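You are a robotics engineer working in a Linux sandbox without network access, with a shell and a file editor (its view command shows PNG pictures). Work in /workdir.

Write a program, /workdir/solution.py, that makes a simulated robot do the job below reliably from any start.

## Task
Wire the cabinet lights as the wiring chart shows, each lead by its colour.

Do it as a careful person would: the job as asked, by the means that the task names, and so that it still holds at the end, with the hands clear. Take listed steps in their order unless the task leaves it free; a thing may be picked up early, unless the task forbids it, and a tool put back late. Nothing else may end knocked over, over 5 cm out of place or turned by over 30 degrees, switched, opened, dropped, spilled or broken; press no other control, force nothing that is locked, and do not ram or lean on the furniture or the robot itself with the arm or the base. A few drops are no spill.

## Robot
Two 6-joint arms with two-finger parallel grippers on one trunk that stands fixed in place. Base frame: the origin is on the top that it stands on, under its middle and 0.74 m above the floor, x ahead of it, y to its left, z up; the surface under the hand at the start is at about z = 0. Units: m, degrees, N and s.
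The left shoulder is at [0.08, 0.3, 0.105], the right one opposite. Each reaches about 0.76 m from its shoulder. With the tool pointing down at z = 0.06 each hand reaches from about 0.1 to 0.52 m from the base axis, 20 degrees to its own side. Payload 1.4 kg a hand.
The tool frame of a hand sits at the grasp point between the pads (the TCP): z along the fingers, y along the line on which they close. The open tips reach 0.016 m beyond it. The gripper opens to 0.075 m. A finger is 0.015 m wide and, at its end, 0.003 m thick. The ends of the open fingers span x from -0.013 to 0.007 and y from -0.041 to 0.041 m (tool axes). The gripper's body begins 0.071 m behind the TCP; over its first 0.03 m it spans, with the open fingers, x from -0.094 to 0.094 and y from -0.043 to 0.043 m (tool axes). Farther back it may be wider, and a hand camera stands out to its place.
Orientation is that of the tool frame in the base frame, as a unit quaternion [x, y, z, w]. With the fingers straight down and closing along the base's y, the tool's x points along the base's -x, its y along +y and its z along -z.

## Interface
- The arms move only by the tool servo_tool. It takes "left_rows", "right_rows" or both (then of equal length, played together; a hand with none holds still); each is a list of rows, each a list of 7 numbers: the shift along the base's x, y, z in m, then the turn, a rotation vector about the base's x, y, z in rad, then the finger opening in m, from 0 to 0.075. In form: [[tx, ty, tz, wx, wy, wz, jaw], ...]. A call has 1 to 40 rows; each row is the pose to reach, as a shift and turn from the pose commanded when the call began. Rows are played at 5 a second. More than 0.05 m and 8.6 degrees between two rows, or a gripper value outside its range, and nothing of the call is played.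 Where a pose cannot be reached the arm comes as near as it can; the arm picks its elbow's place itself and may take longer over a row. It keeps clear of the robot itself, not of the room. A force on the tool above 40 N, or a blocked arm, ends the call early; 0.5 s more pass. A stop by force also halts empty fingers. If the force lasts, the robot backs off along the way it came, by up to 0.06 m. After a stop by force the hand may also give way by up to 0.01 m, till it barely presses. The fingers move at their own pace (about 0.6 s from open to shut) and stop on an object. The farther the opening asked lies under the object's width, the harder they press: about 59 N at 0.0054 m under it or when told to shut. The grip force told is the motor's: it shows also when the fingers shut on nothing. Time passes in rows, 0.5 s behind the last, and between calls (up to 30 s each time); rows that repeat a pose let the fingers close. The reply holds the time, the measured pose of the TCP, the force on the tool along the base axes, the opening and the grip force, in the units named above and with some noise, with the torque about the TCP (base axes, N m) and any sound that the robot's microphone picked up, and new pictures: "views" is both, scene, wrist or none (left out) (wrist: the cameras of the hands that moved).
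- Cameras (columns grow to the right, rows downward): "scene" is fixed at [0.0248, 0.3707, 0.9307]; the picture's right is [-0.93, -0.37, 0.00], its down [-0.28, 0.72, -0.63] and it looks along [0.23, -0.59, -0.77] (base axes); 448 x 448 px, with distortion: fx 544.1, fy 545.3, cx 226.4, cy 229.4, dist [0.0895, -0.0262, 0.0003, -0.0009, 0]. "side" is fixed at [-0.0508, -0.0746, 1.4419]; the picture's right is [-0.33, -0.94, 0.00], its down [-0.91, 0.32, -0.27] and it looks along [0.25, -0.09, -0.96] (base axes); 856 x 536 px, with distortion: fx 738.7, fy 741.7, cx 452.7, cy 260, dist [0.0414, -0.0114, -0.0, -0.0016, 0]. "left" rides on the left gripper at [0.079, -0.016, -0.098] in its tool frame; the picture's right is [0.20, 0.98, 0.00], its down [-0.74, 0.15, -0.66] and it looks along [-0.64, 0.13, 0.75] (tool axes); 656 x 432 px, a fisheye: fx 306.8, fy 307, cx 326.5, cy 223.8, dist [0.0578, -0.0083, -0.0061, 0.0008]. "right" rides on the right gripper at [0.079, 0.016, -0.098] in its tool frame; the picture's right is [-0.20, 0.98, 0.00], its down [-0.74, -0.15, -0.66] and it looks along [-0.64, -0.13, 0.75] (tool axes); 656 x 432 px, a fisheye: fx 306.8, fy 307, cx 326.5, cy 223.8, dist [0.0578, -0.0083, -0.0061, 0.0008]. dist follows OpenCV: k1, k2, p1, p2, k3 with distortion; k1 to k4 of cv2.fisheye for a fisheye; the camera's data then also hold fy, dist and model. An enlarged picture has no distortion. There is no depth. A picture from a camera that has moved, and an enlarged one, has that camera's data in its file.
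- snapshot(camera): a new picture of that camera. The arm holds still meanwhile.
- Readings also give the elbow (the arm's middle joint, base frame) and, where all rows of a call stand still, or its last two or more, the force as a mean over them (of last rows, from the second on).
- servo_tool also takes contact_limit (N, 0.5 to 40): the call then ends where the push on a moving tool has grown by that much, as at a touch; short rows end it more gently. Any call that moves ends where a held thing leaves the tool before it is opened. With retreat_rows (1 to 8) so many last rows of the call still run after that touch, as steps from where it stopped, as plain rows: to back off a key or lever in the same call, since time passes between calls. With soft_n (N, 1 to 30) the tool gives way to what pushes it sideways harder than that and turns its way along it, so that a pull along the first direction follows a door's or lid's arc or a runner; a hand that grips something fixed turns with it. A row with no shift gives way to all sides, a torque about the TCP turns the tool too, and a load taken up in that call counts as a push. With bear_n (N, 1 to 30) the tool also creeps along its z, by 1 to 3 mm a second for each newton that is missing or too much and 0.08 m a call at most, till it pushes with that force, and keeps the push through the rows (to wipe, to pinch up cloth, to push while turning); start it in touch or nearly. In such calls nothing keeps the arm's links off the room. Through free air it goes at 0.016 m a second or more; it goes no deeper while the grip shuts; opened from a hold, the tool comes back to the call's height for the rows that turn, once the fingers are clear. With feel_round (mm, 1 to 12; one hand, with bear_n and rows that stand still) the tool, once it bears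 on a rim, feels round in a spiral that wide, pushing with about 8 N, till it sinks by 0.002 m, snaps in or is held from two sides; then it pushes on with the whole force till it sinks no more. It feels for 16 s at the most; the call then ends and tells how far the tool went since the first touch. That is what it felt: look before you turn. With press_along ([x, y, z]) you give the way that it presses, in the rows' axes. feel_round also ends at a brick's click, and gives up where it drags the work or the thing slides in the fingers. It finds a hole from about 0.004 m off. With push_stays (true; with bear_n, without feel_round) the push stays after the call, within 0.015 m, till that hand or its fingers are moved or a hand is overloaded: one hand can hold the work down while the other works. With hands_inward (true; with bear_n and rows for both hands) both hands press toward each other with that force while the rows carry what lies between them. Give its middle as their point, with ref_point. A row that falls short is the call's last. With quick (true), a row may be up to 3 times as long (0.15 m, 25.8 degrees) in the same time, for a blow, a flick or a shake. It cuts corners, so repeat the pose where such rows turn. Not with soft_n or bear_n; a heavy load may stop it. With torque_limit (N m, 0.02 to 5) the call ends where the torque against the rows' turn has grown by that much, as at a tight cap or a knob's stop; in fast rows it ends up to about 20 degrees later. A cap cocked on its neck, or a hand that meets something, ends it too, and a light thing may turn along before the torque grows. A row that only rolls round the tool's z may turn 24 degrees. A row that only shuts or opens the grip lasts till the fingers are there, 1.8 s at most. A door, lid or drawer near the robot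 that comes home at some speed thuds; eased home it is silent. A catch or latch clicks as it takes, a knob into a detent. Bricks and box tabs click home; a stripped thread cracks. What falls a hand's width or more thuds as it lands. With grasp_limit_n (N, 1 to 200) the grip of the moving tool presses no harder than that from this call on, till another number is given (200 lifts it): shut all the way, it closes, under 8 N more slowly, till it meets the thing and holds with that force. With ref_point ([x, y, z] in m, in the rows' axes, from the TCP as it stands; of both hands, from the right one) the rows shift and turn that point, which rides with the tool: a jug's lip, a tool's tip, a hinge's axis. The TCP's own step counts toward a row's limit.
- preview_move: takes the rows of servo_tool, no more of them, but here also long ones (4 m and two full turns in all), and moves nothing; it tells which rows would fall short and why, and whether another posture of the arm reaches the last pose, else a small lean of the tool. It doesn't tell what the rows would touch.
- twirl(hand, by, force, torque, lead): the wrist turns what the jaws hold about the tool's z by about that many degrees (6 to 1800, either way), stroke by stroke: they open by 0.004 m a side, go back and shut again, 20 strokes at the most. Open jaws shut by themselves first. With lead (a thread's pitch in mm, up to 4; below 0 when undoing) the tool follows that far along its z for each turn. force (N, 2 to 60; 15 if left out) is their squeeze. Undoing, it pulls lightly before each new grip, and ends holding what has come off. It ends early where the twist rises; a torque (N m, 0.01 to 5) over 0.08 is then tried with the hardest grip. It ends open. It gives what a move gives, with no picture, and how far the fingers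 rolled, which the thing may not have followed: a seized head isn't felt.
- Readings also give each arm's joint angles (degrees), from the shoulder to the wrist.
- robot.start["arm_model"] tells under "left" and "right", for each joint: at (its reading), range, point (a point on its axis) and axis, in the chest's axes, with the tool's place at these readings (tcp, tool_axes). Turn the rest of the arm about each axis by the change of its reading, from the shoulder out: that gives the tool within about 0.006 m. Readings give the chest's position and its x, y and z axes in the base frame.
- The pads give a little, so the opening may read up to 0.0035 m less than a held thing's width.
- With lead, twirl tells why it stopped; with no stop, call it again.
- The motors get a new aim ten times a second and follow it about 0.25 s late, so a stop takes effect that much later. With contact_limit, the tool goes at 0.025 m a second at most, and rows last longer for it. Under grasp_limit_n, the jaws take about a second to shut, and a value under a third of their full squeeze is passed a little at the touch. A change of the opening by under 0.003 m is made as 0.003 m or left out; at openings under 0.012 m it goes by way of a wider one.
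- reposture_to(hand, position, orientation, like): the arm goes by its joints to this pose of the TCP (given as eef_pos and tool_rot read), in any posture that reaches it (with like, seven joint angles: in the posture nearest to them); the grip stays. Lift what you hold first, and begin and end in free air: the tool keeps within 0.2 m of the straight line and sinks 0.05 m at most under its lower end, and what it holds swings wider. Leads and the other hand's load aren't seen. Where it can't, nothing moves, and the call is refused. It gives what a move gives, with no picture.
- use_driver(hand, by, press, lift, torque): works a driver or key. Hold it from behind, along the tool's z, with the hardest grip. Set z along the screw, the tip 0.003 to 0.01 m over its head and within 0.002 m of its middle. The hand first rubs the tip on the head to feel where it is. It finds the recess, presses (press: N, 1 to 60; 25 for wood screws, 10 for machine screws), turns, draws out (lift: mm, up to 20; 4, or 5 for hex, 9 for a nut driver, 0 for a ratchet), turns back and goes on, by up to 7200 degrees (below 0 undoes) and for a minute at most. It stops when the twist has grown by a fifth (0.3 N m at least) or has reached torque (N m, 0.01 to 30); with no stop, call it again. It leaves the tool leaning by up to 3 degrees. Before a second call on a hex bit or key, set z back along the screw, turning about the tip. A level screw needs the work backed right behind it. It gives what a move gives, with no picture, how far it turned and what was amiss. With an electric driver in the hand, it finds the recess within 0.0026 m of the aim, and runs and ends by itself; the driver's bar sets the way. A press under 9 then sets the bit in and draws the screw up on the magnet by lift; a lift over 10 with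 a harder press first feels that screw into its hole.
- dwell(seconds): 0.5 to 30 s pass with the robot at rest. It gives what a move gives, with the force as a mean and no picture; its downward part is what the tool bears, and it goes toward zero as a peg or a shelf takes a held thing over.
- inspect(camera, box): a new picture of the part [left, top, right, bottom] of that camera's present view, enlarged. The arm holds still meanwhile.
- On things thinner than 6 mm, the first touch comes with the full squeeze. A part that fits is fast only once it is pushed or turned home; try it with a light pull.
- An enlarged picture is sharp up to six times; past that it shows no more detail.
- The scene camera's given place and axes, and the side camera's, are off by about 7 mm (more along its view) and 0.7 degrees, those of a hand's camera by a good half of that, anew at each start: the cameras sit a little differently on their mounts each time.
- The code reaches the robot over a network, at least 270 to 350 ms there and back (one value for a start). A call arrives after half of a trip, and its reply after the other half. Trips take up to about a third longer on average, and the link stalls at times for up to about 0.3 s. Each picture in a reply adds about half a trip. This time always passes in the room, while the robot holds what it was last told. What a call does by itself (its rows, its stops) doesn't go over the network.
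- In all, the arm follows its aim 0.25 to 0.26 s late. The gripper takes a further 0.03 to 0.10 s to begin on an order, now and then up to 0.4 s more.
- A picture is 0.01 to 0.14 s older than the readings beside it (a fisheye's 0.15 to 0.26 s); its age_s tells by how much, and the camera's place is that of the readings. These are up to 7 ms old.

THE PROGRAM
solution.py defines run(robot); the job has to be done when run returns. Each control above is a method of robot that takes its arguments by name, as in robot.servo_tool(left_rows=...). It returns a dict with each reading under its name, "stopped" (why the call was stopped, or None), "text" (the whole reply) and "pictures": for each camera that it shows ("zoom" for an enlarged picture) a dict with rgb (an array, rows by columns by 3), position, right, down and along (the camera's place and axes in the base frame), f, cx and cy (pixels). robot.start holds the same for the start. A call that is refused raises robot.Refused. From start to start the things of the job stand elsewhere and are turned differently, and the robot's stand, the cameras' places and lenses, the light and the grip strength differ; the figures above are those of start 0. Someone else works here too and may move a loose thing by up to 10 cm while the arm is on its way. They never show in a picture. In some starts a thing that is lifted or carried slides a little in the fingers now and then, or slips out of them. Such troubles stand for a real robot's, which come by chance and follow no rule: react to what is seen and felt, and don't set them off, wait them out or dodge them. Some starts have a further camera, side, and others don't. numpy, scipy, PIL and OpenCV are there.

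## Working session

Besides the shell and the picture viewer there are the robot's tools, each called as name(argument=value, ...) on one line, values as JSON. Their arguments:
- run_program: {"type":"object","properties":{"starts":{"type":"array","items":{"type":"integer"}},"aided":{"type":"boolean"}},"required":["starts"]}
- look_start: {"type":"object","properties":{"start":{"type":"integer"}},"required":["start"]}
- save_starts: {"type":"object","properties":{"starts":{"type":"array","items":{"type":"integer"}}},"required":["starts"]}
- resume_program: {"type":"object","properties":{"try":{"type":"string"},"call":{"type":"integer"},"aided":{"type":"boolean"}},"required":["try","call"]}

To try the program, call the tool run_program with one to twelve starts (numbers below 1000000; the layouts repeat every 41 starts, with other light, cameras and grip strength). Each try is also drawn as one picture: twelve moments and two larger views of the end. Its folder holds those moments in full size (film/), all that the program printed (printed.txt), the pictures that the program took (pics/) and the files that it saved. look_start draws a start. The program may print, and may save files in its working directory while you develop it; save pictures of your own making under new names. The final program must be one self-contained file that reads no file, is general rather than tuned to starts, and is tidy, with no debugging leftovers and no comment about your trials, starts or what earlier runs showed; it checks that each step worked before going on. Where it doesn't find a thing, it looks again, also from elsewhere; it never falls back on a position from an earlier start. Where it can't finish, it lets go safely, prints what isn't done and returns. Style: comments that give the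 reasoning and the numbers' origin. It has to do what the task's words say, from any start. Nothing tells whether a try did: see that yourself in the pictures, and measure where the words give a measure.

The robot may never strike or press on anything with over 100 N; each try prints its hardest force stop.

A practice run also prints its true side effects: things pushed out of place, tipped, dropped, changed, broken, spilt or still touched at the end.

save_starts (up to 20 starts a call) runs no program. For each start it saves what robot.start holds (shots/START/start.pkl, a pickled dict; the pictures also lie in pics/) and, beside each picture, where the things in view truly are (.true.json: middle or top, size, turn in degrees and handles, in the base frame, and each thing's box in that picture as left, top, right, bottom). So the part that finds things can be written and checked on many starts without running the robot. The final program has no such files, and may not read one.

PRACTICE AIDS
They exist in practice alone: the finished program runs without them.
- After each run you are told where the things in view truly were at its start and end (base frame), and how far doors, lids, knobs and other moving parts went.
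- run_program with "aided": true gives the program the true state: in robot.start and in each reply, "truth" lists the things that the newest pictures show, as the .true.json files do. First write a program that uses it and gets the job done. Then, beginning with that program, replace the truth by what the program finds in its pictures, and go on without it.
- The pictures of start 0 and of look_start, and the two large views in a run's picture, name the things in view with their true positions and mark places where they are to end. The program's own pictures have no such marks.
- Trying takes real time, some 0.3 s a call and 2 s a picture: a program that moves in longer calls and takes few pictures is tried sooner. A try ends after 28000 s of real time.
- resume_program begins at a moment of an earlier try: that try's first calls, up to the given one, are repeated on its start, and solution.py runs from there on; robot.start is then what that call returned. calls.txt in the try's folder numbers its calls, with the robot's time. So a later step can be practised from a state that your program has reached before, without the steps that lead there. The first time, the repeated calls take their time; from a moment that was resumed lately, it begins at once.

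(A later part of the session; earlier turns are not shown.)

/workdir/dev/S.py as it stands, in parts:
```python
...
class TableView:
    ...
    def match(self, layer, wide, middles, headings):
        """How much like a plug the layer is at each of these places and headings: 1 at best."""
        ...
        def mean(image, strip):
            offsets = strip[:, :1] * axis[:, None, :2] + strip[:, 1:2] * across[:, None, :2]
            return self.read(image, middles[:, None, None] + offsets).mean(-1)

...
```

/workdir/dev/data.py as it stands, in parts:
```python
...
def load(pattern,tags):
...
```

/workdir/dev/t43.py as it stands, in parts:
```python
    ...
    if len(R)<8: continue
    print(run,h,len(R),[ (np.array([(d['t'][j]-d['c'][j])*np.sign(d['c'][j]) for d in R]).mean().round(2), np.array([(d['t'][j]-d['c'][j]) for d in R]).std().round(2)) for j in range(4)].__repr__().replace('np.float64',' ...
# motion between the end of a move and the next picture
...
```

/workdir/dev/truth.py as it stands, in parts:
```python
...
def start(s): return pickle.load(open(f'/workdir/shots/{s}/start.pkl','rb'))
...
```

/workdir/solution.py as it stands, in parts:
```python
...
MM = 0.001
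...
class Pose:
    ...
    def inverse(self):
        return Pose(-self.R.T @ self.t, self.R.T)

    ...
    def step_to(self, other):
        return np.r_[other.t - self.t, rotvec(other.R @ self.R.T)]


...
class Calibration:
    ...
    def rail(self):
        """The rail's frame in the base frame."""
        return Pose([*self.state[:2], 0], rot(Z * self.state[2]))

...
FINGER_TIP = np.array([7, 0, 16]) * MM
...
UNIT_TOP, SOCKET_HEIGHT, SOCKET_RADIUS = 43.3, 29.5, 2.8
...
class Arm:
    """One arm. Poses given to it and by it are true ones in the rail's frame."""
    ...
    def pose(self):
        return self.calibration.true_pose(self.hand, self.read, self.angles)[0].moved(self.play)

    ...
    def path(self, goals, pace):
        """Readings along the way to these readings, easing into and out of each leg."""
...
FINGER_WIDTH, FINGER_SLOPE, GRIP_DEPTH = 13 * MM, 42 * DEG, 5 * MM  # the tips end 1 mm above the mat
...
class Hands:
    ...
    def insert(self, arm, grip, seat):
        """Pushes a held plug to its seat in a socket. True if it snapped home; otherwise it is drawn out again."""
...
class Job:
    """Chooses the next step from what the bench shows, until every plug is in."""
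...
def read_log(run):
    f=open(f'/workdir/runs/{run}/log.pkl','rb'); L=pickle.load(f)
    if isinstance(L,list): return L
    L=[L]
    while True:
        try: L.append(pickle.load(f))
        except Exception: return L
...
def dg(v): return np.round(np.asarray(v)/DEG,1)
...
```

View /workdir/dev/m.png

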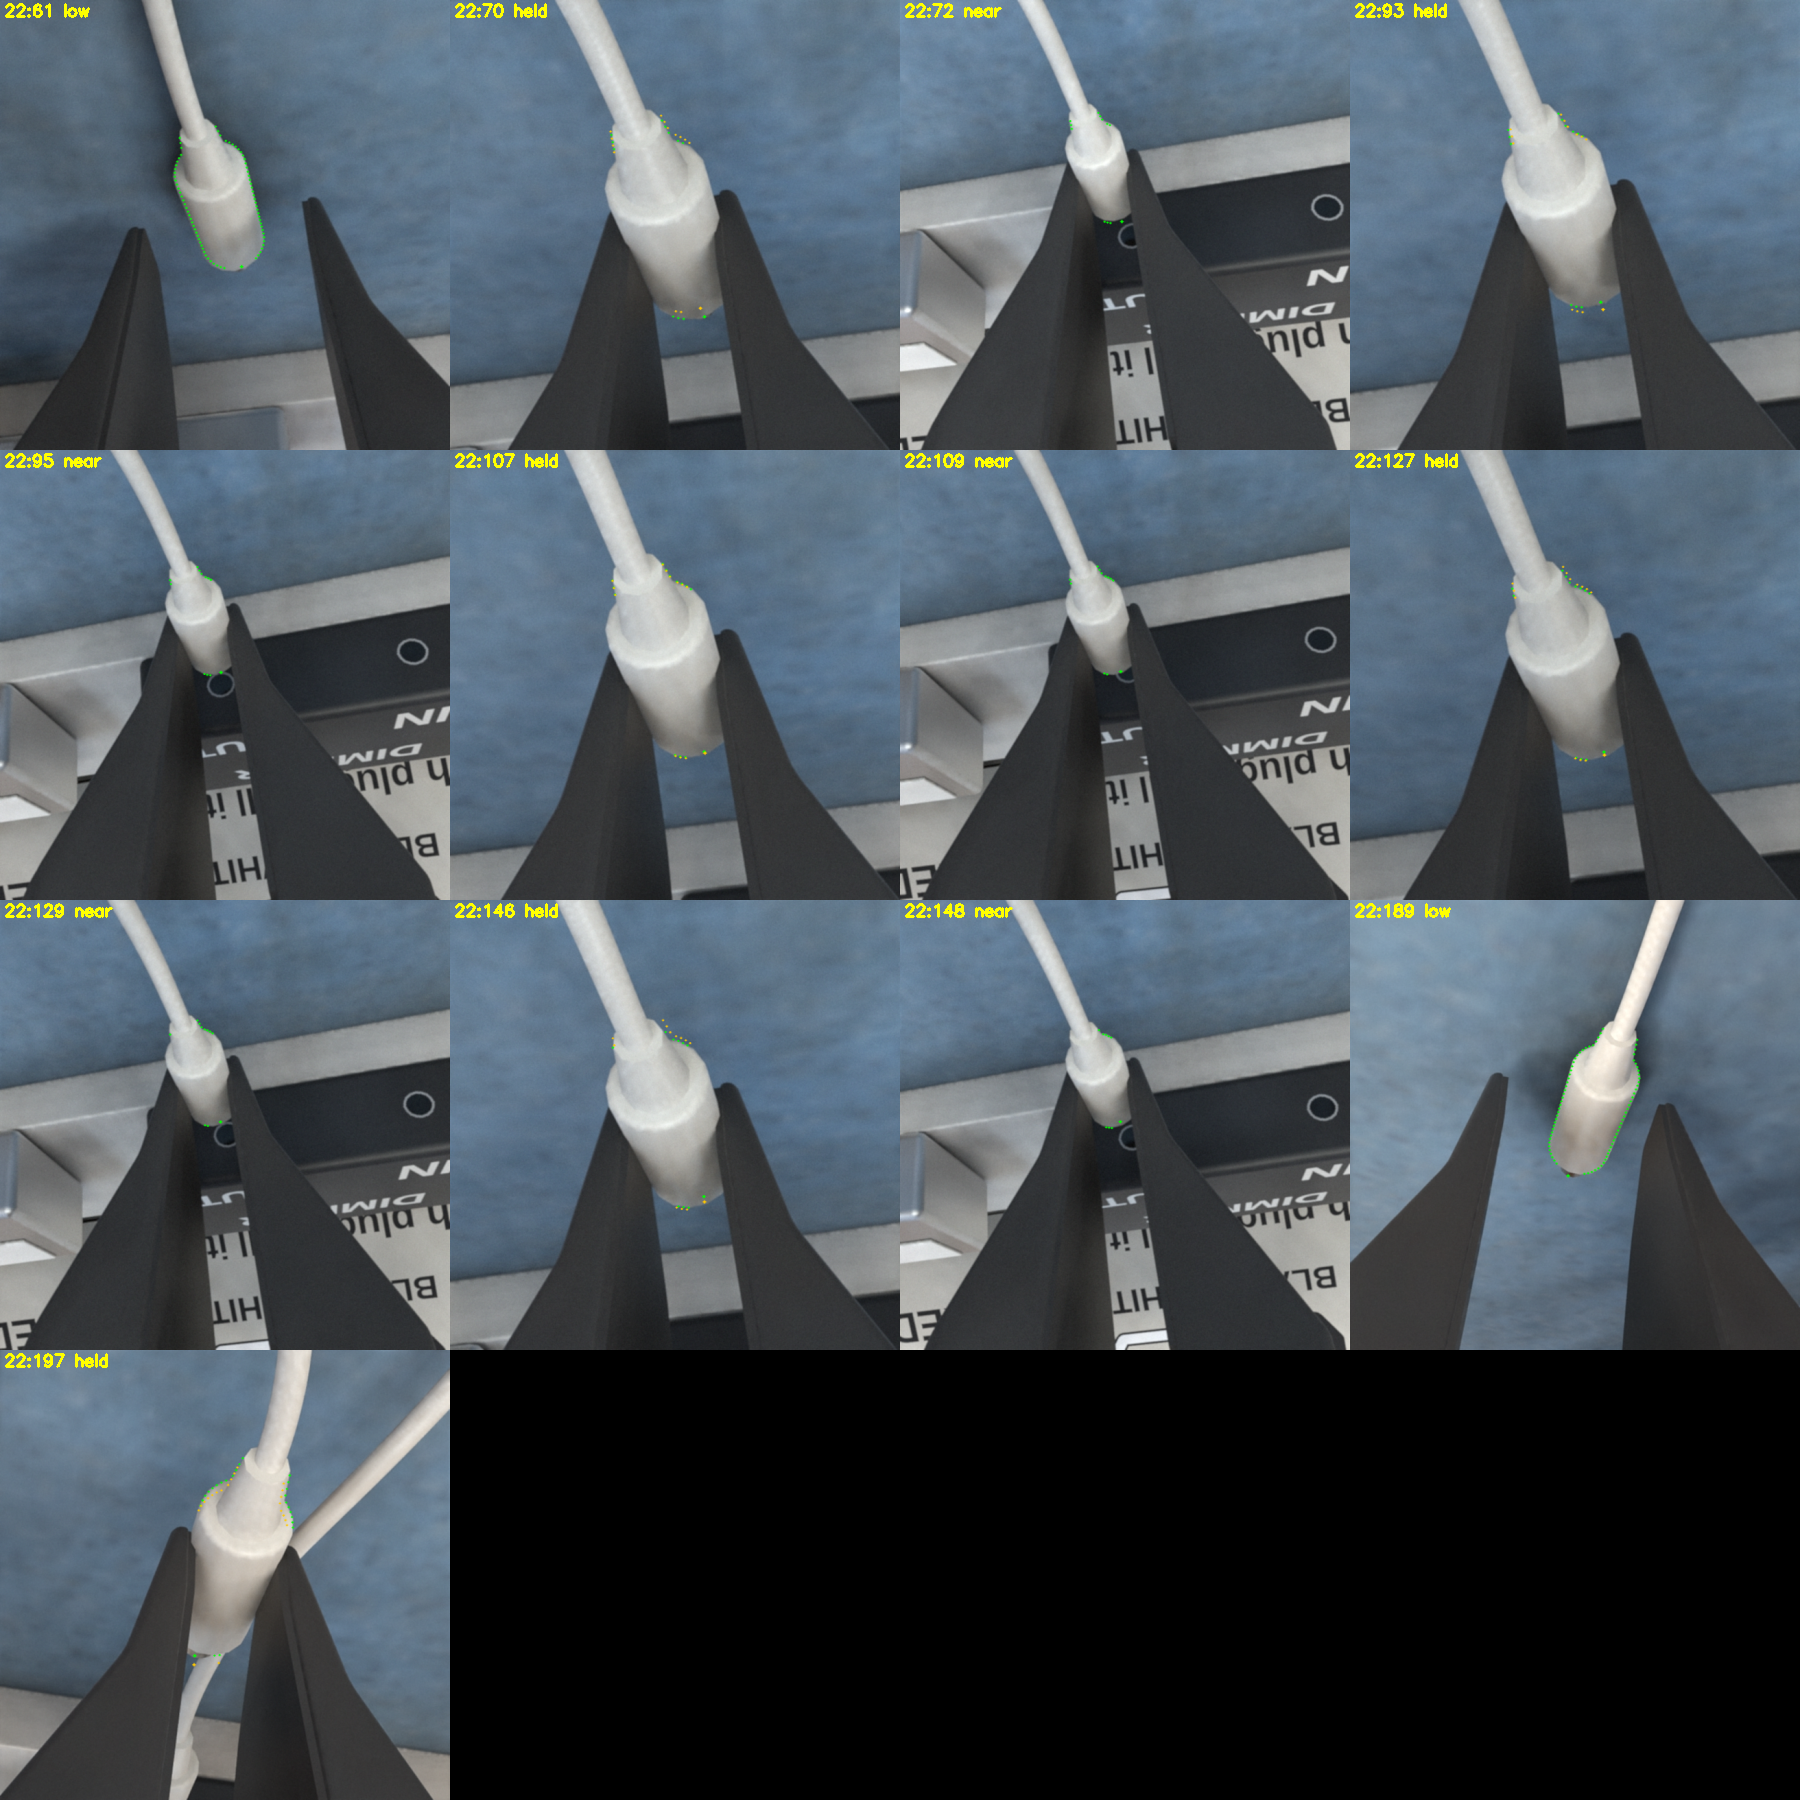

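```bash
cd /workdir; sed -n '/^plug in 602/,/^aside 641/p' runs/027_start22/out.txt | grep -v "glide " | cut -c1-170; sed -n '/^plug in 262/,/^SETBACK 332/p' runs/027_start22/out.txt | grep -v "glide " | cut -c1-170; cat dev/t44.py; python - <<'E'
import sys; sys.path.insert(0,'/workdir/dev'); sys.path.insert(0,'/workdir')
import solution as S, numpy as np
L=S.read_log('027_start22')
for n in list(range(80,93))+list(range(156,172))+[184,197,198,199,200,201,202]:
    name,k,o=L[n]
    t=[ (np.round(np.array(x['centre'])*1000,1).tolist(),x['yaw'],x['tilt']) for x in o.get('truth',[]) if x['name']=='white plug' and x['centre'][0]>0.39]
    print(n,name,o.get('right_wrist_force'),o.get('right_grip_width'),o.get('right_grasp_force'),o.get('heard'),t)
E
```

```text
plug in 602 white [-33.4  -3.4] DIMMER OUT left 22.0 0.028 False
  hover 604 0.63 [-2.3 -0.1 -0.1] -3.2
  low 606 0.5 [-0.3 -0.3 -0.1] [ 0.1  0.7 -1.8]
  shut 0.0114
  squeezed 0.011
  held 615 0.83 [ 1.5  0.3 -2.3] [1.6 0.4 0.1] [ 0.   5.9 -0.1]
  mouth 620 [ 1.1  0.  -0.8]
  push 621 5 0.0 [7.  2.  1.9] [ 0.4 -1.3  0.5] T(-4 -5 3.5; -88 88)
  push 622 11 0.0 [11.6  3.2  0.5] [ 0.9 -0.9  0.9] T(-2 -6 1.5; -88 87)
  load 623 [ 8.2  1.3 -0.3] [-3.5 -1.9 -1.2]
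  text 624 heard: snap
  push 624 16 0.0 [19.2  4.   0.2] [ 1.2 -1.2  1.1] T(4 -6 1.5; -88 87)
  relax 625 True [14.1 -0.1 -0.4] T(4 -6 1.5; -88 87)
  check 631 DIMMER OUT 0.66 [ 1.3 -0.5  0.5] [0.  0.5 1.5] T(4 -6 1.5; -88 87)
  costs [('black', 2, False), ('grey', 2, False)]
plugs 634 black [(1.0, -110.0, 235.0, -9), (0.98, -96.0, 334.0, -9)]
aside 641 grey black [-89.3 205.1] hold 2 0.028 left -0.0 to 0 [-37.  225.1] -0.0 False
plug in 262 white [-26.1   4. ] LONG BAR IN left 22.0 0.028 False
  hover 264 0.7 [-3.2 -0.4  0.3] -0.1
  low 266 0.8 [-0.  -0.1  0.6] [ 0.6 -1.5 -0.5]
  shut 0.0112
  squeezed 0.0108
  held 273 0.93 [ 0.1 -0.2 -0.2] [ 0.1 -0.1  0. ] [ 0.   0.5 -0.1]
  mouth 279 [ 1.1 -0.   0.7]
  push 280 5 0.0 [4.2 1.3 1.1] [ 0.2 -0.4  0.3] T(-3 -5 0.5; -89 90)
  push 281 11 0.0 [9.2 2.9 0.8] [ 0.3 -0.8  0.5] T(1 -5 0.5; -89 90)
  load 282 [5.5 0.1 0.7] [-3.7 -2.9 -0.5]
  text 283 heard: snap
  push 283 16 0.0 [16.1  4.1  1.4] [ 0.8 -1.2  0.3] T(6 -5 0.5; -89 90)
  relax 284 True [10.4 -0.   0.7] T(6 -5 0.5; -89 90)
  check 291 LONG BAR IN 0.83 [ 0.4 -0.1  0.5] [-0.   0.1  0.6] T(6 -5 0.5; -89 90)
  costs [('black', 2, False), ('grey', 2, False), ('red', 0, False), ('white', 0, False)]
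  UNSEEN 317 left 0.0 0.0
  UNSEEN 328 left 0.0 0.0
plugs 332 white []
SETBACK 332 Setback: no loose white plug is to be seen.
import re,glob,sys,numpy as np
# the last glide before each first push, and whether the tip entered at once
rows=[]
for f in sorted(glob.glob(f'runs/{sys.argv[1]}_start*/out.txt')):
    L=open(f).read().split('\n'); g=[]
    for i,l in enumerate(L):
        if l.startswith('  held'): g=[]
        if l.startswith('  glide'): g.append([float(x) for x in re.search(r'\[(.*)\]',l).group(1).split()])
        if l.startswith('  load') and g:
            v=[float(x) for x in re.search(r'\[(.*?)\]',l).group(1).split()]
            nxt=[m for m in L[i+1:i+16]]; k=next((n for n,m in enumerate(nxt) if m.startswith('  relax')),None)
            rows.append((f.split('/')[1][4:],l.split()[1],len(g),g[-1],v[0],k,nxt[k].split()[2] if k is not None else None)); g=[]
print(len(rows),'entered at once',sum(r[4]>3 for r in rows),'snapped',sum(r[6]=='True' for r in rows))
print('nudges',np.bincount([r[2]-1 for r in rows]))
for r in rows:
    if r[4]<3 or r[6]!='True' or max(abs(r[3][1]),abs(r[3][2]))>0.9: print(r)
80 servo_tool [-3.6, -3.6, -1.2] 0.0108 52.9 None [([414.0, 53.0, 30.0], -91.0, 88)]
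81 servo_tool [-8.7, -4.6, -3.8] 0.011 52.8 None [([419.0, 54.0, 31.0], -91.0, 87)]
82 servo_tool [-10.0, 1.9, 0.4] 0.011 53.1 None [([422.0, 54.0, 31.0], -91.0, 87)]
83 snapshot None None None None [([422.0, 54.0, 31.0], -91.0, 87)]
84 servo_tool [-12.7, 7.3, 7.4] 0.011 53.3 None [([423.0, 54.0, 31.0], -91.0, 86)]
85 servo_tool [-28.0, -3.2, 7.7] 0.011 52.8 None [([423.0, 54.0, 32.0], -90.0, 86)]
86 servo_tool [-31.1, -2.4, 6.3] 0.011 52.9 None [([423.0, 54.0, 32.0], -90.0, 86)]
87 servo_tool [-19.1, 7.8, 15.0] 0.011 52.5 None [([423.0, 54.0, 32.0], -90.0, 86)]
88 servo_tool [-24.4, 8.0, 19.6] 0.011 53.1 None [([423.0, 54.0, 32.0], -90.0, 86)]
89 servo_tool [-28.7, -2.7, 2.2] 0.011 53.2 None [([423.0, 54.0, 32.0], -90.0, 85)]
90 servo_tool [-29.6, -0.3, 3.0] 0.011 52.9 None [([423.0, 54.0, 32.0], -90.0, 85)]
91 servo_tool [5.4, 3.9, 0.8] 0.011 53.6 None [([410.0, 55.0, 32.0], -92.0, 87)]
92 servo_tool [3.1, 4.1, 0.8] 0.011 53.3 None []
156 servo_tool [-3.2, -4.4, -1.1] 0.011 53.1 None [([417.0, 54.0, 30.0], -91.0, 89)]
157 servo_tool [-8.7, -3.3, -3.0] 0.011 52.9 None [([419.0, 54.0, 30.0], -91.0, 89)]
158 servo_tool [-15.2, -3.5, 0.5] 0.011 53.1 None [([422.0, 54.0, 30.0], -91.0, 89)]
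159 snapshot None None None None [([422.0, 54.0, 30.0], -91.0, 89)]
160 servo_tool [-18.5, -0.9, 6.5] 0.011 53.1 None [([425.0, 54.0, 30.0], -91.0, 89)]
161 servo_tool [-28.5, -1.5, 6.1] 0.011 52.9 None [([425.0, 54.0, 31.0], -90.0, 89)]
162 servo_tool [-33.8, -3.7, 11.8] 0.011 53.1 None [([424.0, 54.0, 31.0], -90.0, 88)]
163 servo_tool [-27.9, 0.4, 5.5] 0.011 53.4 None [([424.0, 54.0, 31.0], -90.0, 88)]
164 servo_tool [-22.2, 8.9, 10.6] 0.011 53.0 None [([424.0, 54.0, 31.0], -90.0, 88)]
165 servo_tool [-22.7, 7.5, 16.0] 0.011 52.6 None [([424.0, 54.0, 31.0], -90.0, 88)]
166 servo_tool [-28.2, 4.0, 21.2] 0.011 53.3 None [([424.0, 54.0, 31.0], -90.0, 88)]
167 servo_tool [6.6, 1.8, -4.1] 0.011 53.2 None [([425.0, 55.0, 29.0], -92.0, 92)]
168 servo_tool [15.7, 1.6, 3.0] 0.011 53.6 None [([425.0, 55.0, 28.0], -93.0, 97)]
169 servo_tool [-0.2, -6.5, -3.8] 0.011 53.2 None [([425.0, 55.0, 28.0], -93.0, 97)]
170 servo_tool [0.8, 1.2, -0.7] 0.024 0.0 None [([424.0, 54.0, 29.0], -91.0, 93)]
171 servo_tool [-0.3, 0.0, -2.0] 0.024 0.0 None [([424.0, 54.0, 29.0], -91.0, 93)]
184 preview_move None None None None [([424.0, 54.0, 29.0], -91.0, 93)]
197 inspect None None None None [([424.0, 54.0, 29.0], -91.0, 93)]
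198 servo_tool [0.9, -0.7, 1.5] 0.0748 0.0 None [([425.0, 55.0, 28.0], -91.0, 95)]
199 servo_tool [0.3, 0.9, -0.1] 0.0748 0.1 None [([425.0, 55.0, 29.0], -91.0, 95)]
200 servo_tool [0.0, -0.1, 0.2] 0.0748 0.1 None [([425.0, 55.0, 29.0], -91.0, 93)]
201 servo_tool [0.6, 0.1, -0.6] 0.0748 0.1 None [([425.0, 55.0, 29.0], -91.0, 93)]
202 servo_tool [0.4, 0.4, 0.4] 0.0748 0.0 None [([425.0, 55.0, 29.0], -91.0, 93)]
```

```bash
cd /workdir; sed -n 1,60p parts/p3_rail.py; sed -n 1,60p parts/p2a_calib.py
```

```text
# ---------------------------------------------------------------------------
# The rail
# ---------------------------------------------------------------------------
# Its frame: the origin is on the table under the middle of the row of sockets, x goes into the
# sockets, y to the left, z up. The sizes (mm) come from fitting this model to hand pictures of it.

BOARD_FRONT, BOARD_BACK, BOARD_END, BOARD_TOP = 2.3, 100.4, 430, 15.2
UNIT_TOP, SOCKET_HEIGHT, SOCKET_RADIUS = 43.3, 29.5, 2.8
# left end, right end, depth, rounding, finish
UNITS = [(410, 340.2, 70.5, 2.3, "metal"), (300, 150, 56, 3.3, "white"), (109.4, 9.6, 56, 3.3, "dark"),
         (-30.4, -229.6, 56.2, 2.3, "metal"), (-270, -399.5, 56.2, 2.3, "metal")]
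DIFFUSERS = [(-38.2, -221.8), (-277.8, -391.9)]  # the bars' white strips: x from 24 to 50.2
SOCKETS = {"SPOT IN": 375, "DRIVER A": 264.5, "DRIVER B": 184.4, "DIMMER IN": 85.5, "DIMMER OUT": 33.6,
           "LONG BAR IN": -60.3, "LONG BAR LINK": -200, "SHORT BAR IN": -335}
# How lightness and blueness rise on crossing an outline outward.
CONTRASTS = {"board": (-0.5, 1.0), "metal": (1.0, -1.0), "dark": (1.0, 0.0), "bright": (-1.0, 0.0)}


def socket_place(name):
    return np.array([0, SOCKETS[name], SOCKET_HEIGHT]) * MM


class RailModel:
    """Points on the edges of the rail that can show as outlines."""

    def __init__(self):
        rows = []

        def edge(start, end, faces, kind, rounding=0.0, gap=5.0):
            start, end = np.array(start, float), np.array(end, float)
            count = max(2, round(np.linalg.norm(end - start) / gap))
            for share in (np.arange(count) + 0.5) / count:
                rows.append([*(start + share * (end - start)), *unit(end - start), *faces[0], *faces[1],
                             rounding, *CONTRASTS[kind]])

        def circle(middle, radius, axis, count, kind):
            for angle in np.arange(count) * 2 * np.pi / count:
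                out = rot(axis * angle) @ Y
                rows.append([*(middle + radius * out), *np.cross(axis, out), *out, *out, 0, *CONTRASTS[kind]])

        front, back, end, top = BOARD_FRONT, BOARD_BACK, BOARD_END, BOARD_TOP
        edge((front, end, 0), (front, -end, 0), (-X, -Z), "board", gap=7)
        edge((back, end, top), (back, -end, top), (X, Z), "board", gap=10)
        for side in (1, -1):
            edge((front, side * end, top), (back, side * end, top), (side * Y, Z), "board")
            edge((front, side * end, 0), (back, side * end, 0), (side * Y, -Z), "board")
            edge((front, side * end, 0), (front, side * end, top), (side * Y, -X), "board", gap=3)
        for left, right, depth, r, finish in UNITS:
            if finish == "white":  # too like the board to give an outline
                continue
            left, right, near, far, low, high = left - r, right + r, 0.7 + r, depth - r, 15.7 + r, UNIT_TOP - r
            edge((near, left, low), (near, right, low), (-X, -Z), finish, r)
            edge((far, left, high), (far, right, high), (X, Z), finish, r)
            for y, out in ((left, Y), (right, -Y)):
                edge((near, y, low), (near, y, high), (out, -X), finish, r, gap=3)
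                edge((far, y, low), (far, y, high), (out, X), finish, r)
                edge((near, y, high), (far, y, high), (out, Z), finish, r)
                edge((near, y, low), (far, y, low), (out, -Z), finish, r)
        for left, right in DIFFUSERS:

# ---------------------------------------------------------------------------
# The arms, and where they truly are
# ---------------------------------------------------------------------------

class Chain:
    """One arm's kinematics, from robot.start["arm_model"], in the base frame."""

    JOINTS = [0, 1, 3, 4, 5, 6]  # the third of the seven listed joints is fixed

    def __init__(self, start, hand):
        model = start["arm_model"][hand]
        chest = Pose(start["chest position"], np.array(start["chest axes"]).T)
        self.rest = np.array(model["at"])[self.JOINTS] * DEG
        self.low, self.high = np.array(model["range"])[self.JOINTS].T * DEG
        self.points = chest(np.array(model["point"])[self.JOINTS])
        self.axes = unit(np.array(model["axis"])[self.JOINTS] @ chest.R.T)
        self.tool = chest @ Pose(model["tcp"], Rotation.from_matrix(np.array(model["tool_axes"]).T).as_matrix())

    def forward(self, angles):
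        """The tool's pose, the joints' places, and the tool's shift and turn per joint angle."""
        link, points, axes = Pose(np.zeros(3), np.eye(3)), [], []
        for point, axis, turn in zip(self.points, self.axes, angles - self.rest):
            points.append(link(point))
            axes.append(link.R @ axis)
            R = rot(axis * turn)
            link = link @ Pose(point - R @ point, R)
        tool, points, axes = link @ self.tool, np.array(points), np.array(axes)
        return tool, points, np.r_[np.cross(axes, tool.t - points).T, axes.T]

    def solve(self, pose, angles=None, spare=0.0):
        """Joint angles for a pose, that far from their stops, and whether they reach it."""
        angles = self.rest if angles is None else angles
        weight = np.array([1, 1, 1, 0.2, 0.2, 0.2])  # a radian counts as a hand's length
        for _ in range(40):
            tool, _, jacobian = self.forward(angles)
            miss, jacobian = weight * tool.step_to(pose), weight[:, None] * jacobian
            if np.linalg.norm(miss) < 0.3 * MM:
                return angles, True
            step = np.linalg.solve(jacobian.T @ jacobian + 1e-4 * np.eye(6), jacobian.T @ miss)
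            angles = np.clip(angles + step * min(1, 0.4 / np.abs(step).max()), self.low + spare, self.high - spare)
        return angles, False

    def weight_torques(self, tool, points, jacobian):
        """Rough gravity torques; the links are taken as about a kilogram each."""
        middles = (points[1] + points[2]) / 2, (points[2] + points[3]) / 2, (points[5] + tool.t) / 2
        torques = np.zeros(6)
        for last, middle in zip((2, 3, 6), middles):
            torques[:last] += dot(jacobian[3:, :last].T, np.cross(middle - points[:last], -11 * Z))
        return torques


class Calibration:
    """A Kalman filter that turns motor readings into true poses in the rail's frame.

    Its state is the rail's place (x, y, turn) and, for each arm, six joint offsets, six
    joint sags per N m, and the shift and turn of the camera on its mount.
    """

    SPREAD = np.r_[[2 * DEG] * 6, [0.1 * DEG] * 3, [0.8 * DEG] * 3, [3.5 * MM] * 3, [0.4 * DEG] * 3]
```

```bash
cd /workdir; cat > dev/t53.py <<'E'
import re,glob,sys,numpy as np,collections
rows=[]
vec=lambda l:[[float(x) for x in g.split()] for g in re.findall(r'\[(.*?)\]',l)]
for f in sorted(sum((glob.glob(f'runs/{b}_start*/out.txt') for b in sys.argv[1:]),[])):
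    cur=None; slide=0
    for l in open(f):
        if l.startswith('plug in'):
            m=re.match(r'plug in (\d+) (\w+) \[.*?\] (.*) (left|right) ([\d.]+)',l); base=dict(run=f.split('/')[1],col=m[2],sock=m[3],arm=m[4],lean=m[5]); slide=0;att=0
        if l.startswith('press again'): cur=None
        if l.startswith('  held'):
            v=vec(l); slide+=v[1][0]; att+=1; cur=dict(base,att=att,n=l.split()[1],slide=round(slide,1),pitch=v[2][1],pushes=[],load=None)
        if l.startswith('  push') and cur: cur['pushes'].append((float(l.split()[2]),float(l.split()[3]),vec(l),re.findall(r'T\((.*?)\)',l)))
        if l.startswith('  load') and cur: cur['load']=vec(l)[0]
        if l.startswith('  relax') and cur: cur['ok']=l.split()[2]=='True'; rows.append(cur); cur=None
ent=[r for r in rows if len(r['pushes'])>2 or r['ok']]
print(len(rows),'entered',len(ent),'ok',sum(r['ok'] for r in rows))
print('pushes till snap',collections.Counter(len(r['pushes']) for r in ent if r['ok']))
by=collections.defaultdict(list)
for r in rows: by[r['sock'],r['arm']].append(len(r['pushes']) if r['ok'] else 'X' if r in ent else '-')
for k in sorted(by): print(k,''.join(map(str,by[k])))
for r in ent:
    if not r['ok'] or len(r['pushes'])>5: print(r['run'],r['n'],r['sock'],r['arm'],r['lean'],'att',r['att'],'slide',r['slide'],'pitch',r['pitch'],'load',r['load'],r['ok'],len(r['pushes']),[p[3][0] if p[3] else None for p in r['pushes'][1:5:3]],r['pushes'][4][2] if len(r['pushes'])>4 else '')
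E
python dev/t53.py 021 022 025 026 027
```

```text
Traceback (most recent call last):
  File "/workdir/dev/t53.py", line 12, in <module>
    if l.startswith('  push') and cur: cur['pushes'].append((float(l.split()[2]),float(l.split()[3]),vec(l),re.findall(r'T\((.*?)\)',l)))
                                                                                 ~~~~~^^^^^^^^^^^^^^
ValueError: could not convert string to float: '()'
```

```bash
cd /workdir; sed -i "s/float(l.split()\[3\]),vec/0,vec/" dev/t53.py; python dev/t53.py 022 025 026 027
```

```text
279 entered 267 ok 238
pushes till snap Counter({4: 154, 3: 77, 5: 2, 9: 2, 6: 2, 2: 1})
('DIMMER IN', 'left') 4442494343344443334334
('DIMMER IN', 'right') 4434444XX34
('DIMMER OUT', 'left') 4333344
('DIMMER OUT', 'right') 3434334443343X4-3433343X-XXXX444
('DRIVER A', 'left') 44434434XX444444344444X44
('DRIVER A', 'right') 3--33343
('DRIVER B', 'left') 44434444444444444444
('DRIVER B', 'right') 44344434444
('LONG BAR IN', 'left') 34X9333
('LONG BAR IN', 'right') 444533X444345-444344433344
('LONG BAR LINK', 'right') 433343434444434444434333444434
('SHORT BAR IN', 'right') 3334X-X43-34443434444X4443XX4XX64444XX63XXX4
('SPOT IN', 'left') 34444444X3444X4434X4344X434
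('SPOT IN', 'right') 3333-----
022_start6 207 SHORT BAR IN right 22.0 att 1 slide 1.0 pitch 0.2 load [3.6, 0.5, -0.2] False 9 ['-19 2 -0.5; -89 92', '-17 2 -2.5; -89 98'] [[10.6, 1.0, -2.1], [-0.1, 0.2, 0.3]]
022_start6 238 SHORT BAR IN right 22.0 att 3 slide 0.2 pitch -3.3 load [4.7, 1.0, 0.8] False 9 ['-18 2 1.5; -89 89', '-16 2 -1.5; -90 97'] [[10.8, 2.3, -1.8], [0.2, 0.4, 0.3]]
022_start7 388 LONG BAR IN right 22.0 att 1 slide 0.5 pitch 0.1 load [7.2, -0.1, -0.0] False 8 ['-5 4 1.5; -90 87', '-1 4 0.5; -90 91'] [[15.9, 2.3, -2.2], [1.2, 0.8, -0.4]]
025_start3 363 DIMMER IN left 22.0 att 1 slide 0.4 pitch -0.6 load [6.6, 0.3, 0.2] True 9 ['-8 -6 0.5; -88 89', '-4 -5 1.5; -89 88'] [[15.8, 3.7, -0.4], [1.9, 0.2, -0.7]]
025_start9 555 DIMMER OUT right 22.0 att 1 slide 2.0 pitch -1.5 load [4.2, 0.5, 0.0] False 9 ['-23 -12 -0.5; -45 93', '-22 -11 -2.5; -46 99'] [[9.5, 2.4, -3.3], [0.5, 0.4, 0.1]]
026_start10 62 SPOT IN left 22.0 att 1 slide 0.4 pitch 0.4 load [5.4, 0.3, 0.6] False 9 ['-15 9 0.5; -91 90', '-12 9 -1.5; -89 96'] [[13.0, -2.6, -2.7], [-0.9, 0.5, -0.2]]
026_start10 118 DRIVER A left 22.0 att 1 slide -0.7 pitch -0.7 load [5.6, 0.5, 0.3] False 9 ['-13 10 0.5; -90 90', '-11 10 -1.5; -90 96'] [[11.2, 0.1, -1.5], [-0.0, 0.3, 0.1]]
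026_start10 138 DRIVER A left 22.0 att 2 slide -1.8 pitch -7.3 load [4.4, 0.5, 0.7] False 9 ['-14 10 -0.5; -90 92', '-9 10 -0.5; -90 92'] [[13.1, 0.3, -0.9], [-0.0, -0.5, 0.1]]
026_start19 64 SHORT BAR IN right 22.0 att 1 slide 0.7 pitch -2.3 load [4.7, 0.4, -0.7] False 9 ['-14 -3 -0.5; -90 92', '-12 -4 -1.5; -91 97'] [[11.5, 0.7, -2.5], [0.1, 0.4, 0.0]]
026_start2 60 SPOT IN left 22.0 att 1 slide 0.7 pitch -1.7 load [5.0, 0.2, 0.1] False 9 ['-12 8 -0.5; -90 91', '-10 8 -1.5; -90 96'] [[11.6, -1.8, -2.0], [-0.9, 0.3, 0.1]]
027_start19 242 SHORT BAR IN right 22.0 att 1 slide 3.0 pitch -1.5 load [5.2, 0.5, -0.1] False 9 ['-14 -4 0.5; -89 91', '-12 -4 -1.5; -90 96'] [[11.6, -0.1, -2.4], [0.0, 0.5, -0.0]]
027_start19 262 SHORT BAR IN right 22.0 att 2 slide 1.9 pitch -5.0 load [4.2, 0.1, 0.2] False 9 ['-15 -4 -0.5; -89 93', '-13 -4 -3.5; -90 101'] [[10.8, 0.9, -4.5], [0.1, 0.4, 0.0]]
027_start19 440 LONG BAR IN left 22.0 att 1 slide -2.1 pitch -4.0 load [8.2, 0.5, -0.2] False 9 ['-12 -6 1.5; -89 88', '-10 -5 1.5; -91 87'] [[19.5, 6.7, -0.9], [1.9, -0.2, -0.5]]
027_start19 460 LONG BAR IN left 22.0 att 2 slide -2.1 pitch 2.9 load [8.0, 0.3, 1.0] True 9 ['-12 -6 1.5; -88 89', '-9 -5 1.5; -90 87'] [[20.0, 6.3, -1.2], [2.3, -0.4, -0.4]]
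027_start20 65 SHORT BAR IN right 22.0 att 1 slide -0.1 pitch -0.2 load [4.0, 0.7, -0.2] False 9 ['-16 8 -0.5; -90 92', '-13 8 -2.5; -90 98'] [[10.8, 0.1, -2.7], [0.3, 0.5, -0.1]]
027_start20 85 SHORT BAR IN right 22.0 att 2 slide -2.2 pitch -1.8 load [4.0, 0.6, 1.3] False 9 ['-16 8 0.5; -89 91', '-12 8 -2.5; -88 98'] [[10.7, 0.8, -3.6], [0.2, 0.4, 0.2]]
027_start20 105 SHORT BAR IN right 22.0 att 3 slide -2.4 pitch -7.7 load [5.1, 0.5, -0.3] True 6 ['-15 8 1.5; -90 87', '-12 8 1.5; -90 87'] [[11.7, -0.4, -0.0], [0.2, -0.1, -0.1]]
027_start20 223 SPOT IN left 22.0 att 1 slide 1.0 pitch -0.5 load [5.5, 0.3, 0.8] False 9 ['-23 7 0.5; -91 89', '-22 7 -3.5; -92 103'] [[12.7, -0.6, -5.3], [-0.5, 0.9, -0.1]]
027_start22 70 DIMMER OUT right 22.0 att 1 slide 1.2 pitch -1.7 load [8.3, 0.6, 1.1] False 9 ['-2 -9 1.5; -91 87', '-0 -9 2.5; -90 86'] [[19.1, -6.5, 1.0], [-2.3, -0.1, 0.4]]
027_start22 107 DIMMER OUT right 22.0 att 3 slide -0.3 pitch 0.4 load [6.3, 0.6, -0.4] False 9 ['-2 -8 0.5; -91 89', '-0 -9 1.5; -90 88'] [[17.4, -7.4, 0.8], [-2.3, -0.1, 0.1]]
027_start22 127 DIMMER OUT right 22.0 att 4 slide -0.5 pitch 1.6 load [6.1, -0.4, 0.9] False 9 ['-1 -8 0.5; -92 89', '1 -9 1.5; -90 88'] [[17.2, -7.3, -0.1], [-2.9, -0.0, 0.3]]
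027_start22 146 DIMMER OUT right 22.0 att 5 slide -0.6 pitch 2.5 load [6.4, 1.9, 1.0] False 9 ['-1 -9 0.5; -91 89', '1 -9 1.5; -90 88'] [[17.9, -7.2, -0.1], [-2.3, -0.0, 0.0]]
027_start23 231 DIMMER OUT right 22.0 att 1 slide 0.5 pitch 0.4 load [5.7, 0.5, -0.9] False 9 ['-8 10 -1.5; -90 94', '-6 10 -2.5; -89 98'] [[16.8, -6.8, -2.8], [-2.1, -0.0, 0.0]]
027_start24 124 DIMMER IN right 22.0 att 1 slide 1.2 pitch -1.5 load [5.6, 0.3, -0.4] False 9 ['-1 11 -0.5; -91 92', '2 11 -1.5; -89 97'] [[14.0, -4.4, -2.4], [-1.3, 0.1, -0.1]]
027_start24 143 DIMMER IN right 22.0 att 2 slide 0.8 pitch -0.6 load [6.4, 0.2, 0.8] False 9 ['-0 11 0.5; -91 91', '1 11 -2.5; -89 99'] [[14.1, -3.9, -4.6], [-1.5, 0.6, -0.1]]
027_start26 60 SPOT IN left 22.0 att 1 slide 2.9 pitch -0.9 load [5.5, 0.6, 0.5] False 9 ['-9 -2 0.5; -90 89', '-7 -2 -1.5; -91 96'] [[12.3, -3.6, -3.1], [-1.1, 0.4, 0.0]]
027_start26 114 DRIVER A left 22.0 att 1 slide 0.4 pitch -0.1 load [5.1, 0.4, 0.7] False 9 ['-11 -2 0.5; -90 90', '-9 -2 -1.5; -89 97'] [[11.8, -0.7, -2.3], [-0.2, 0.3, 0.1]]
027_start26 266 SHORT BAR IN right 22.0 att 1 slide 1.4 pitch -0.5 load [5.9, 0.6, 0.1] False 9 ['-7 -2 0.5; -90 90', '-5 -2 -1.5; -90 97'] [[11.8, 1.7, -3.1], [0.3, 0.6, 0.2]]
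027_start26 287 SHORT BAR IN right 22.0 att 2 slide 0.2 pitch -2.0 load [5.0, 0.5, 1.0] False 9 ['-7 -1 -0.5; -89 92', '-6 -1 -2.5; -89 100'] [[10.7, 2.0, -4.2], [0.8, 0.5, 0.1]]
027_start26 308 SHORT BAR IN right 22.0 att 3 slide -0.9 pitch -7.6 load [4.2, 0.2, -2.4] True 6 ['-9 -2 -0.5; -89 93', '-6 -1 -0.5; -89 92'] [[11.3, 1.0, -1.3], [0.2, 0.1, 0.1]]
027_start28 582 SHORT BAR IN right 22.0 att 1 slide 1.3 pitch -0.8 load [5.3, 0.6, 0.2] False 9 ['-14 11 0.5; -90 90', '-12 11 -2.5; -90 99'] [[12.1, 1.0, -1.9], [-0.2, 0.3, 0.2]]
027_start28 603 SHORT BAR IN right 22.0 att 2 slide 0.5 pitch -6.7 load [4.7, 0.5, 0.8] False 9 ['-14 11 -0.5; -90 92', '-13 11 -1.5; -89 96'] [[10.7, -0.1, -2.1], [0.0, 0.0, -0.1]]
027_start28 651 SHORT BAR IN right 22.0 att 1 slide 0.6 pitch -0.4 load [6.0, 0.5, 0.9] False 9 ['-14 11 1.5; -89 88', '-11 11 -1.5; -90 96'] [[13.5, 1.0, -1.6], [-0.0, 0.5, 0.0]]
```

```bash
cd /workdir; cat >> dev/t53.py <<'E'
print()
def T(p): 
    return [float(x) for x in p[3][0].replace(';',' ').split()] if p[3] else None
for name,sel in (('ok16',lambda r:r['ok'] and len(r['pushes'])==3),('ok20',lambda r:r['ok'] and len(r['pushes'])==4),('fail',lambda r:len(r['pushes'])>4 and r['run']!='027_start22')):
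    R=[r for r in ent if sel(r) and all(T(p) for p in r['pushes'][:5])]
    n=min(min(len(r['pushes']) for r in R),5)
    tilt=np.array([[T(p)[4] for p in r['pushes'][:n]] for r in R]); z=np.array([[p[2][0][2] for p in r['pushes'][:n]] for r in R]); x=np.array([[p[2][0][0] for p in r['pushes'][:n]] for r in R])
    pitch=np.array([[p[2][1][1] for p in r['pushes'][:n]] for r in R]); tx=np.array([[T(p)[0]-T(r['pushes'][1])[0] for p in r['pushes'][:n]] for r in R])
    print(name,len(R)); print(' tilt',tilt.mean(0).round(1),tilt.std(0).round(1)); print(' z',z.mean(0).round(1),z.std(0).round(1)); print(' x',x.mean(0).round(1),x.std(0).round(1)); print(' pitch',pitch.mean(0).round(1),pitch.std(0).round(1)); print(' tx',tx.mean(0).round(1))
    print(' tilt at 11',sorted(collections.Counter(tilt[:,1]).items())); print(' tilt at 16',[(int(a),b) for a,b in sorted(collections.Counter(tilt[:,2]).items())]); print(' load z',np.mean([r['load'][2] for r in R]).round(2),'x',np.mean([r['load'][0] for r in R]).round(2),'slide',np.mean([r['slide'] for r in R]).round(2))
E
python dev/t53.py 022 025 026 027 | sed -n '/^$/,$p' | sed 's/np.float64//g'; grep -h "squeezed" runs/027_start2[0-8]/out.txt | sort | uniq -c; python - <<'E'
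import sys,glob,pickle; sys.path.insert(0,'/workdir')
import numpy as np
for r in sorted(glob.glob('/workdir/runs/02[67]_*')):
    f=open(r+'/log.pkl','rb'); g={'left':[],'right':[]}
    for i in range(330):
        n,k,o=pickle.load(f)
        for h in g:
            if o.get(h+'_grasp_force',0) and o[h+'_grasp_force']>25: g[h].append(o[h+'_grasp_force'])
    print(r[-11:],{h:round(float(np.median(v)),1) for h,v in g.items() if v})
E
```

```text
ok16 74
 tilt [89.3 89.3 89.7] [1.1 1.3 1.4]
 z [0.9 0.9 0.7] [0.7 0.5 0.6]
 x [ 5.1  9.8 16.2] [0.9 1.2 1.4]
 pitch [-0.5 -0.6 -1. ] [0.2 0.2 0.2]
 tx [-2.9  0.   5.4]
 tilt at 11 [((87.0), 5), ((88.0), 16), ((89.0), 27), ((90.0), 14), ((91.0), 7), ((92.0), 3), ((93.0), 2)]
 tilt at 16 [(87, 3), (88, 9), (89, 23), (90, 24), (91, 8), (92, 3), (93, 3), (94, 1)]
 load z 0.37 x 6.59 slide 0.58
ok20 149
 tilt [89.2 89.1 88.9 90. ] [1.2 1.3 1.3 1.3]
 z [0.8 1.  0.8 0.1] [0.4 0.4 0.5 0.6]
 x [ 4.4  8.1 10.9 15.9] [0.9 1.2 1.3 1.3]
 pitch [-0.3 -0.5 -0.3 -0.6] [0.2 0.2 0.3 0.3]
 tx [-2.5  0.   1.7  6.1]
 tilt at 11 [((85.0), 2), ((86.0), 3), ((87.0), 10), ((88.0), 20), ((89.0), 65), ((90.0), 30), ((91.0), 12), ((92.0), 7)]
 tilt at 16 [(84, 1), (86, 4), (87, 10), (88, 38), (89, 62), (90, 19), (91, 10), (92, 4), (94, 1)]
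 load z 0.33 x 5.96 slide 0.68
fail 31
 tilt [90.5 90.3 90.6 93.8 95.3] [2.1 2.  2.2 3.5 4.3]
 z [ 0.7  0.7  0.2 -1.6 -2.3] [0.6 0.7 0.7 1.  1.2]
 x [ 3.9  7.7 10.3 11.9 13. ] [1.1 1.6 2.  2.4 2.6]
 pitch [-0.2 -0.4 -0.1  0.1  0.3] [0.2 0.2 0.3 0.3 0.3]
 tx [-2.5  0.   1.6  2.2  2.6]
 tilt at 11 [((87.0), 4), ((88.0), 2), ((89.0), 5), ((90.0), 5), ((91.0), 4), ((92.0), 7), ((93.0), 3), ((94.0), 1)]
 tilt at 16 [(86, 1), (87, 3), (88, 2), (89, 3), (90, 5), (91, 5), (92, 4), (93, 5), (94, 3)]
 load z 0.17 x 5.46 slide 0.32
      4   squeezed 0.0106
      4   squeezed 0.0107
     10   squeezed 0.0108
     40   squeezed 0.0109
     12   squeezed 0.011
026_start10 {'left': 49.2, 'right': 51.0}
026_start11 {'left': 58.0, 'right': 57.9}
026_start13 {'left': 49.9, 'right': 49.8}
026_start17 {'left': 58.0, 'right': 57.9}
026_start19 {'left': 52.4, 'right': 54.0}
/026_start2 {'left': 55.9, 'right': 56.1}
/026_start4 {'left': 59.3, 'right': 55.3}
/026_start8 {'right': 53.5}
027_start19 {'left': 54.0, 'right': 54.0}
027_start20 {'left': 45.0, 'right': 45.0}
027_start21 {'left': 55.0, 'right': 54.9}
027_start22 {'left': 52.9, 'right': 53.0}
027_start23 {'left': 52.8, 'right': 53.0}
027_start24 {'left': 58.0, 'right': 57.4}
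027_start26 {'left': 57.3, 'right': 53.2}
027_start27 {'left': 50.7, 'right': 51.0}
027_start28 {'left': 45.7}
```

```bash
cd /workdir; grep -n "FINGER_PARTS\|FINGER_TIP =" -A3 parts/p2*.py parts/p3*.py | head -30; cat > dev/t54.py <<'E'
import sys,io,contextlib,pickle
sys.path.insert(0,'/workdir'); import solution as S, numpy as np
from solution import *
np.set_printoptions(suppress=True,precision=1,linewidth=200)
class Stream:
    class Refused(Exception): pass
    def __init__(s,run):
        s.f=open(f'/workdir/runs/{run}/log.pkl','rb'); s.start=pickle.load(s.f)[2]; s.n=0; s.truth=s.start.get('truth')
    def __getattr__(s,name):
        def f(**k):
            s.n+=1; n,_,o=pickle.load(s.f); assert n==name,(s.n,n,name); s.truth=o.get('truth',s.truth); s.last=o
            return o
        return f
old=Arm.pose_under_load; out=sys.stdout
def clear(tool):
    # the front edge of the fingers at the height of the unit's top
    a=tool(FINGER_TIP-FINGER_WIDTH*X); d=tool.R@(-Z*np.cos(FINGER_SLOPE)-X*np.sin(FINGER_SLOPE))
    return -(a+d*(UNIT_TOP*MM-a[2])/d[2])[0]
def hook(self):
    p=old(self); q=self.pose()
    t=[x for x in self.robot.truth if 'plug' in x['name'] and x['centre'][2]>0.02]
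    t=min(t,key=lambda x:np.linalg.norm(self.calibration.rail().inverse()(x['centre'])-p.t))
    seat=0.427 if t['centre'][0]>0.4 else 0.377
    short=seat-t['centre'][0]
    out.write(f"{run} {self.robot.n} {self.hand} y {t['centre'][1]:.2f} short {short*1000:.0f} clear {clear(p)*1000:.1f} left at home {(clear(p)-short)*1000:.1f}  lean {np.degrees(np.arcsin(p.R[0,2])):.1f} bend {dg(q.step_to(p)[3:])} tipz {p(FINGER_TIP)[2]*1000:.1f}\n")
    return p
Arm.pose_under_load=hook
for run in sys.argv[1:]:
    r=Stream(run); job=S.Job(r)
    with contextlib.redirect_stdout(io.StringIO()):
        try: job.run()
        except (EOFError,AssertionError) as e: out.write(f'end {e}\n')
E
python dev/t54.py 027_start22 027_start19
```

```text
parts/p2a_calib.py:144:FINGER_TIP = np.array([7, 0, 16]) * MM
parts/p2a_calib.py-145-FINGER_END = 2.2 * MM  # from the pad's face to the middle of the rounded end
parts/p2a_calib.py:146:FINGER_PARTS = [np.array(corners) * MM for corners in (
parts/p2a_calib.py-147-    [(7, 0, 16), (7, 3.3, 16), (-6, 0, 16), (-6, 3.3, 16), (7, 0, -6), (7, 6.5, -6), (-26, 0, -6)],
parts/p2a_calib.py-148-    [(7, 0, -6), (7, 6.5, -6), (-26, 0, -6), (7, 0, -75), (7, 26, -50), (7, 26, -75), (-68, 0, -50)])]
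parts/p2a_calib.py-149-PALM = np.array([(x, y, z) for x in (8, 20) for y in (-48, 48) for z in (-64, -125)]) * MM
--
parts/p2a_calib.py:176:        for part in FINGER_PARTS:
parts/p2a_calib.py-177-            picture.blank_out(tool((part + Y * opening / 2) * [1, side, 1]), margin)
parts/p2a_calib.py-178-    picture.blank_out(tool(PALM), margin)
parts/p2a_calib.py-179-
027_start22 83 right y 0.05 short 5 clear 2.4 left at home -2.6  lean 18.6 bend [0.3 0.3 0.6] tipz 23.8
027_start22 104 right y 0.05 short 9 clear 5.0 left at home -4.0  lean 19.9 bend [0.2 0.2 0.6] tipz 19.6
027_start22 117 right y 0.06 short 6 clear 3.4 left at home -2.6  lean 20.9 bend [0.4 0.2 0.6] tipz 23.1
027_start22 136 right y 0.06 short 5 clear 3.7 left at home -1.3  lean 22.0 bend [0.3 0.3 0.5] tipz 23.2
027_start22 159 right y 0.05 short 5 clear 4.0 left at home -1.0  lean 24.0 bend [0.3 0.3 0.7] tipz 23.1
027_start22 282 left y -0.04 short 5 clear 5.9 left at home 0.9  lean 21.1 bend [-0.3  0.4 -0.4] tipz 23.9
027_start22 527 right y -0.32 short 7 clear 4.9 left at home -2.1  lean 19.5 bend [-0.1  0.4  0.1] tipz 24.3
027_start22 570 right y -0.18 short 7 clear 2.4 left at home -4.6  lean 18.2 bend [0.2 0.4 0.1] tipz 23.9
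027_start22 623 left y 0.05 short 7 clear 5.9 left at home -1.1  lean 28.0 bend [-0.1  0.5 -0.5] tipz 21.7
027_start22 695 left y 0.10 short 6 clear 3.6 left at home -2.4  lean 19.3 bend [-0.3  0.4 -0.3] tipz 25.9
027_start22 731 left y 0.20 short 7 clear 7.2 left at home 0.2  lean 20.0 bend [-0.2  0.3 -0.2] tipz 24.5
end Ran out of input
027_start19 73 left y 0.11 short 6 clear 5.4 left at home -0.6  lean 18.9 bend [-0.2  0.5 -0.3] tipz 24.4
027_start19 109 left y 0.20 short 6 clear 4.7 left at home -1.3  lean 19.7 bend [-0.2  0.4 -0.2] tipz 24.4
027_start19 149 left y 0.40 short 6 clear 7.8 left at home 1.8  lean 20.7 bend [0.2 0.5 0.2] tipz 24.3
027_start19 199 left y 0.28 short 6 clear 6.8 left at home 0.8  lean 20.3 bend [-0.   0.4  0.2] tipz 24.3
027_start19 252 right y -0.32 short 6 clear 8.3 left at home 2.3  lean 19.4 bend [-0.1  0.7  0.1] tipz 24.1
027_start19 272 right y -0.32 short 7 clear 6.0 left at home -1.0  lean 14.3 bend [0.  0.6 0.1] tipz 24.1
027_start19 338 right y -0.32 short 6 clear 5.6 left at home -0.4  lean 18.9 bend [-0.1  0.6  0. ] tipz 24.7
027_start19 376 right y -0.18 short 6 clear 5.9 left at home -0.1  lean 18.9 bend [0.2 0.6 0.3] tipz 24.2
027_start19 412 left y 0.05 short 6 clear 4.5 left at home -1.5  lean 20.4 bend [-0.2  0.5 -0.5] tipz 24.1
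027_start19 450 left y -0.04 short 5 clear -0.5 left at home -5.5  lean 18.7 bend [-0.3  0.4 -0.6] tipz 24.0
027_start19 470 left y -0.04 short 5 clear 0.8 left at home -4.2  lean 21.5 bend [-0.2  0.4 -0.5] tipz 23.8
```

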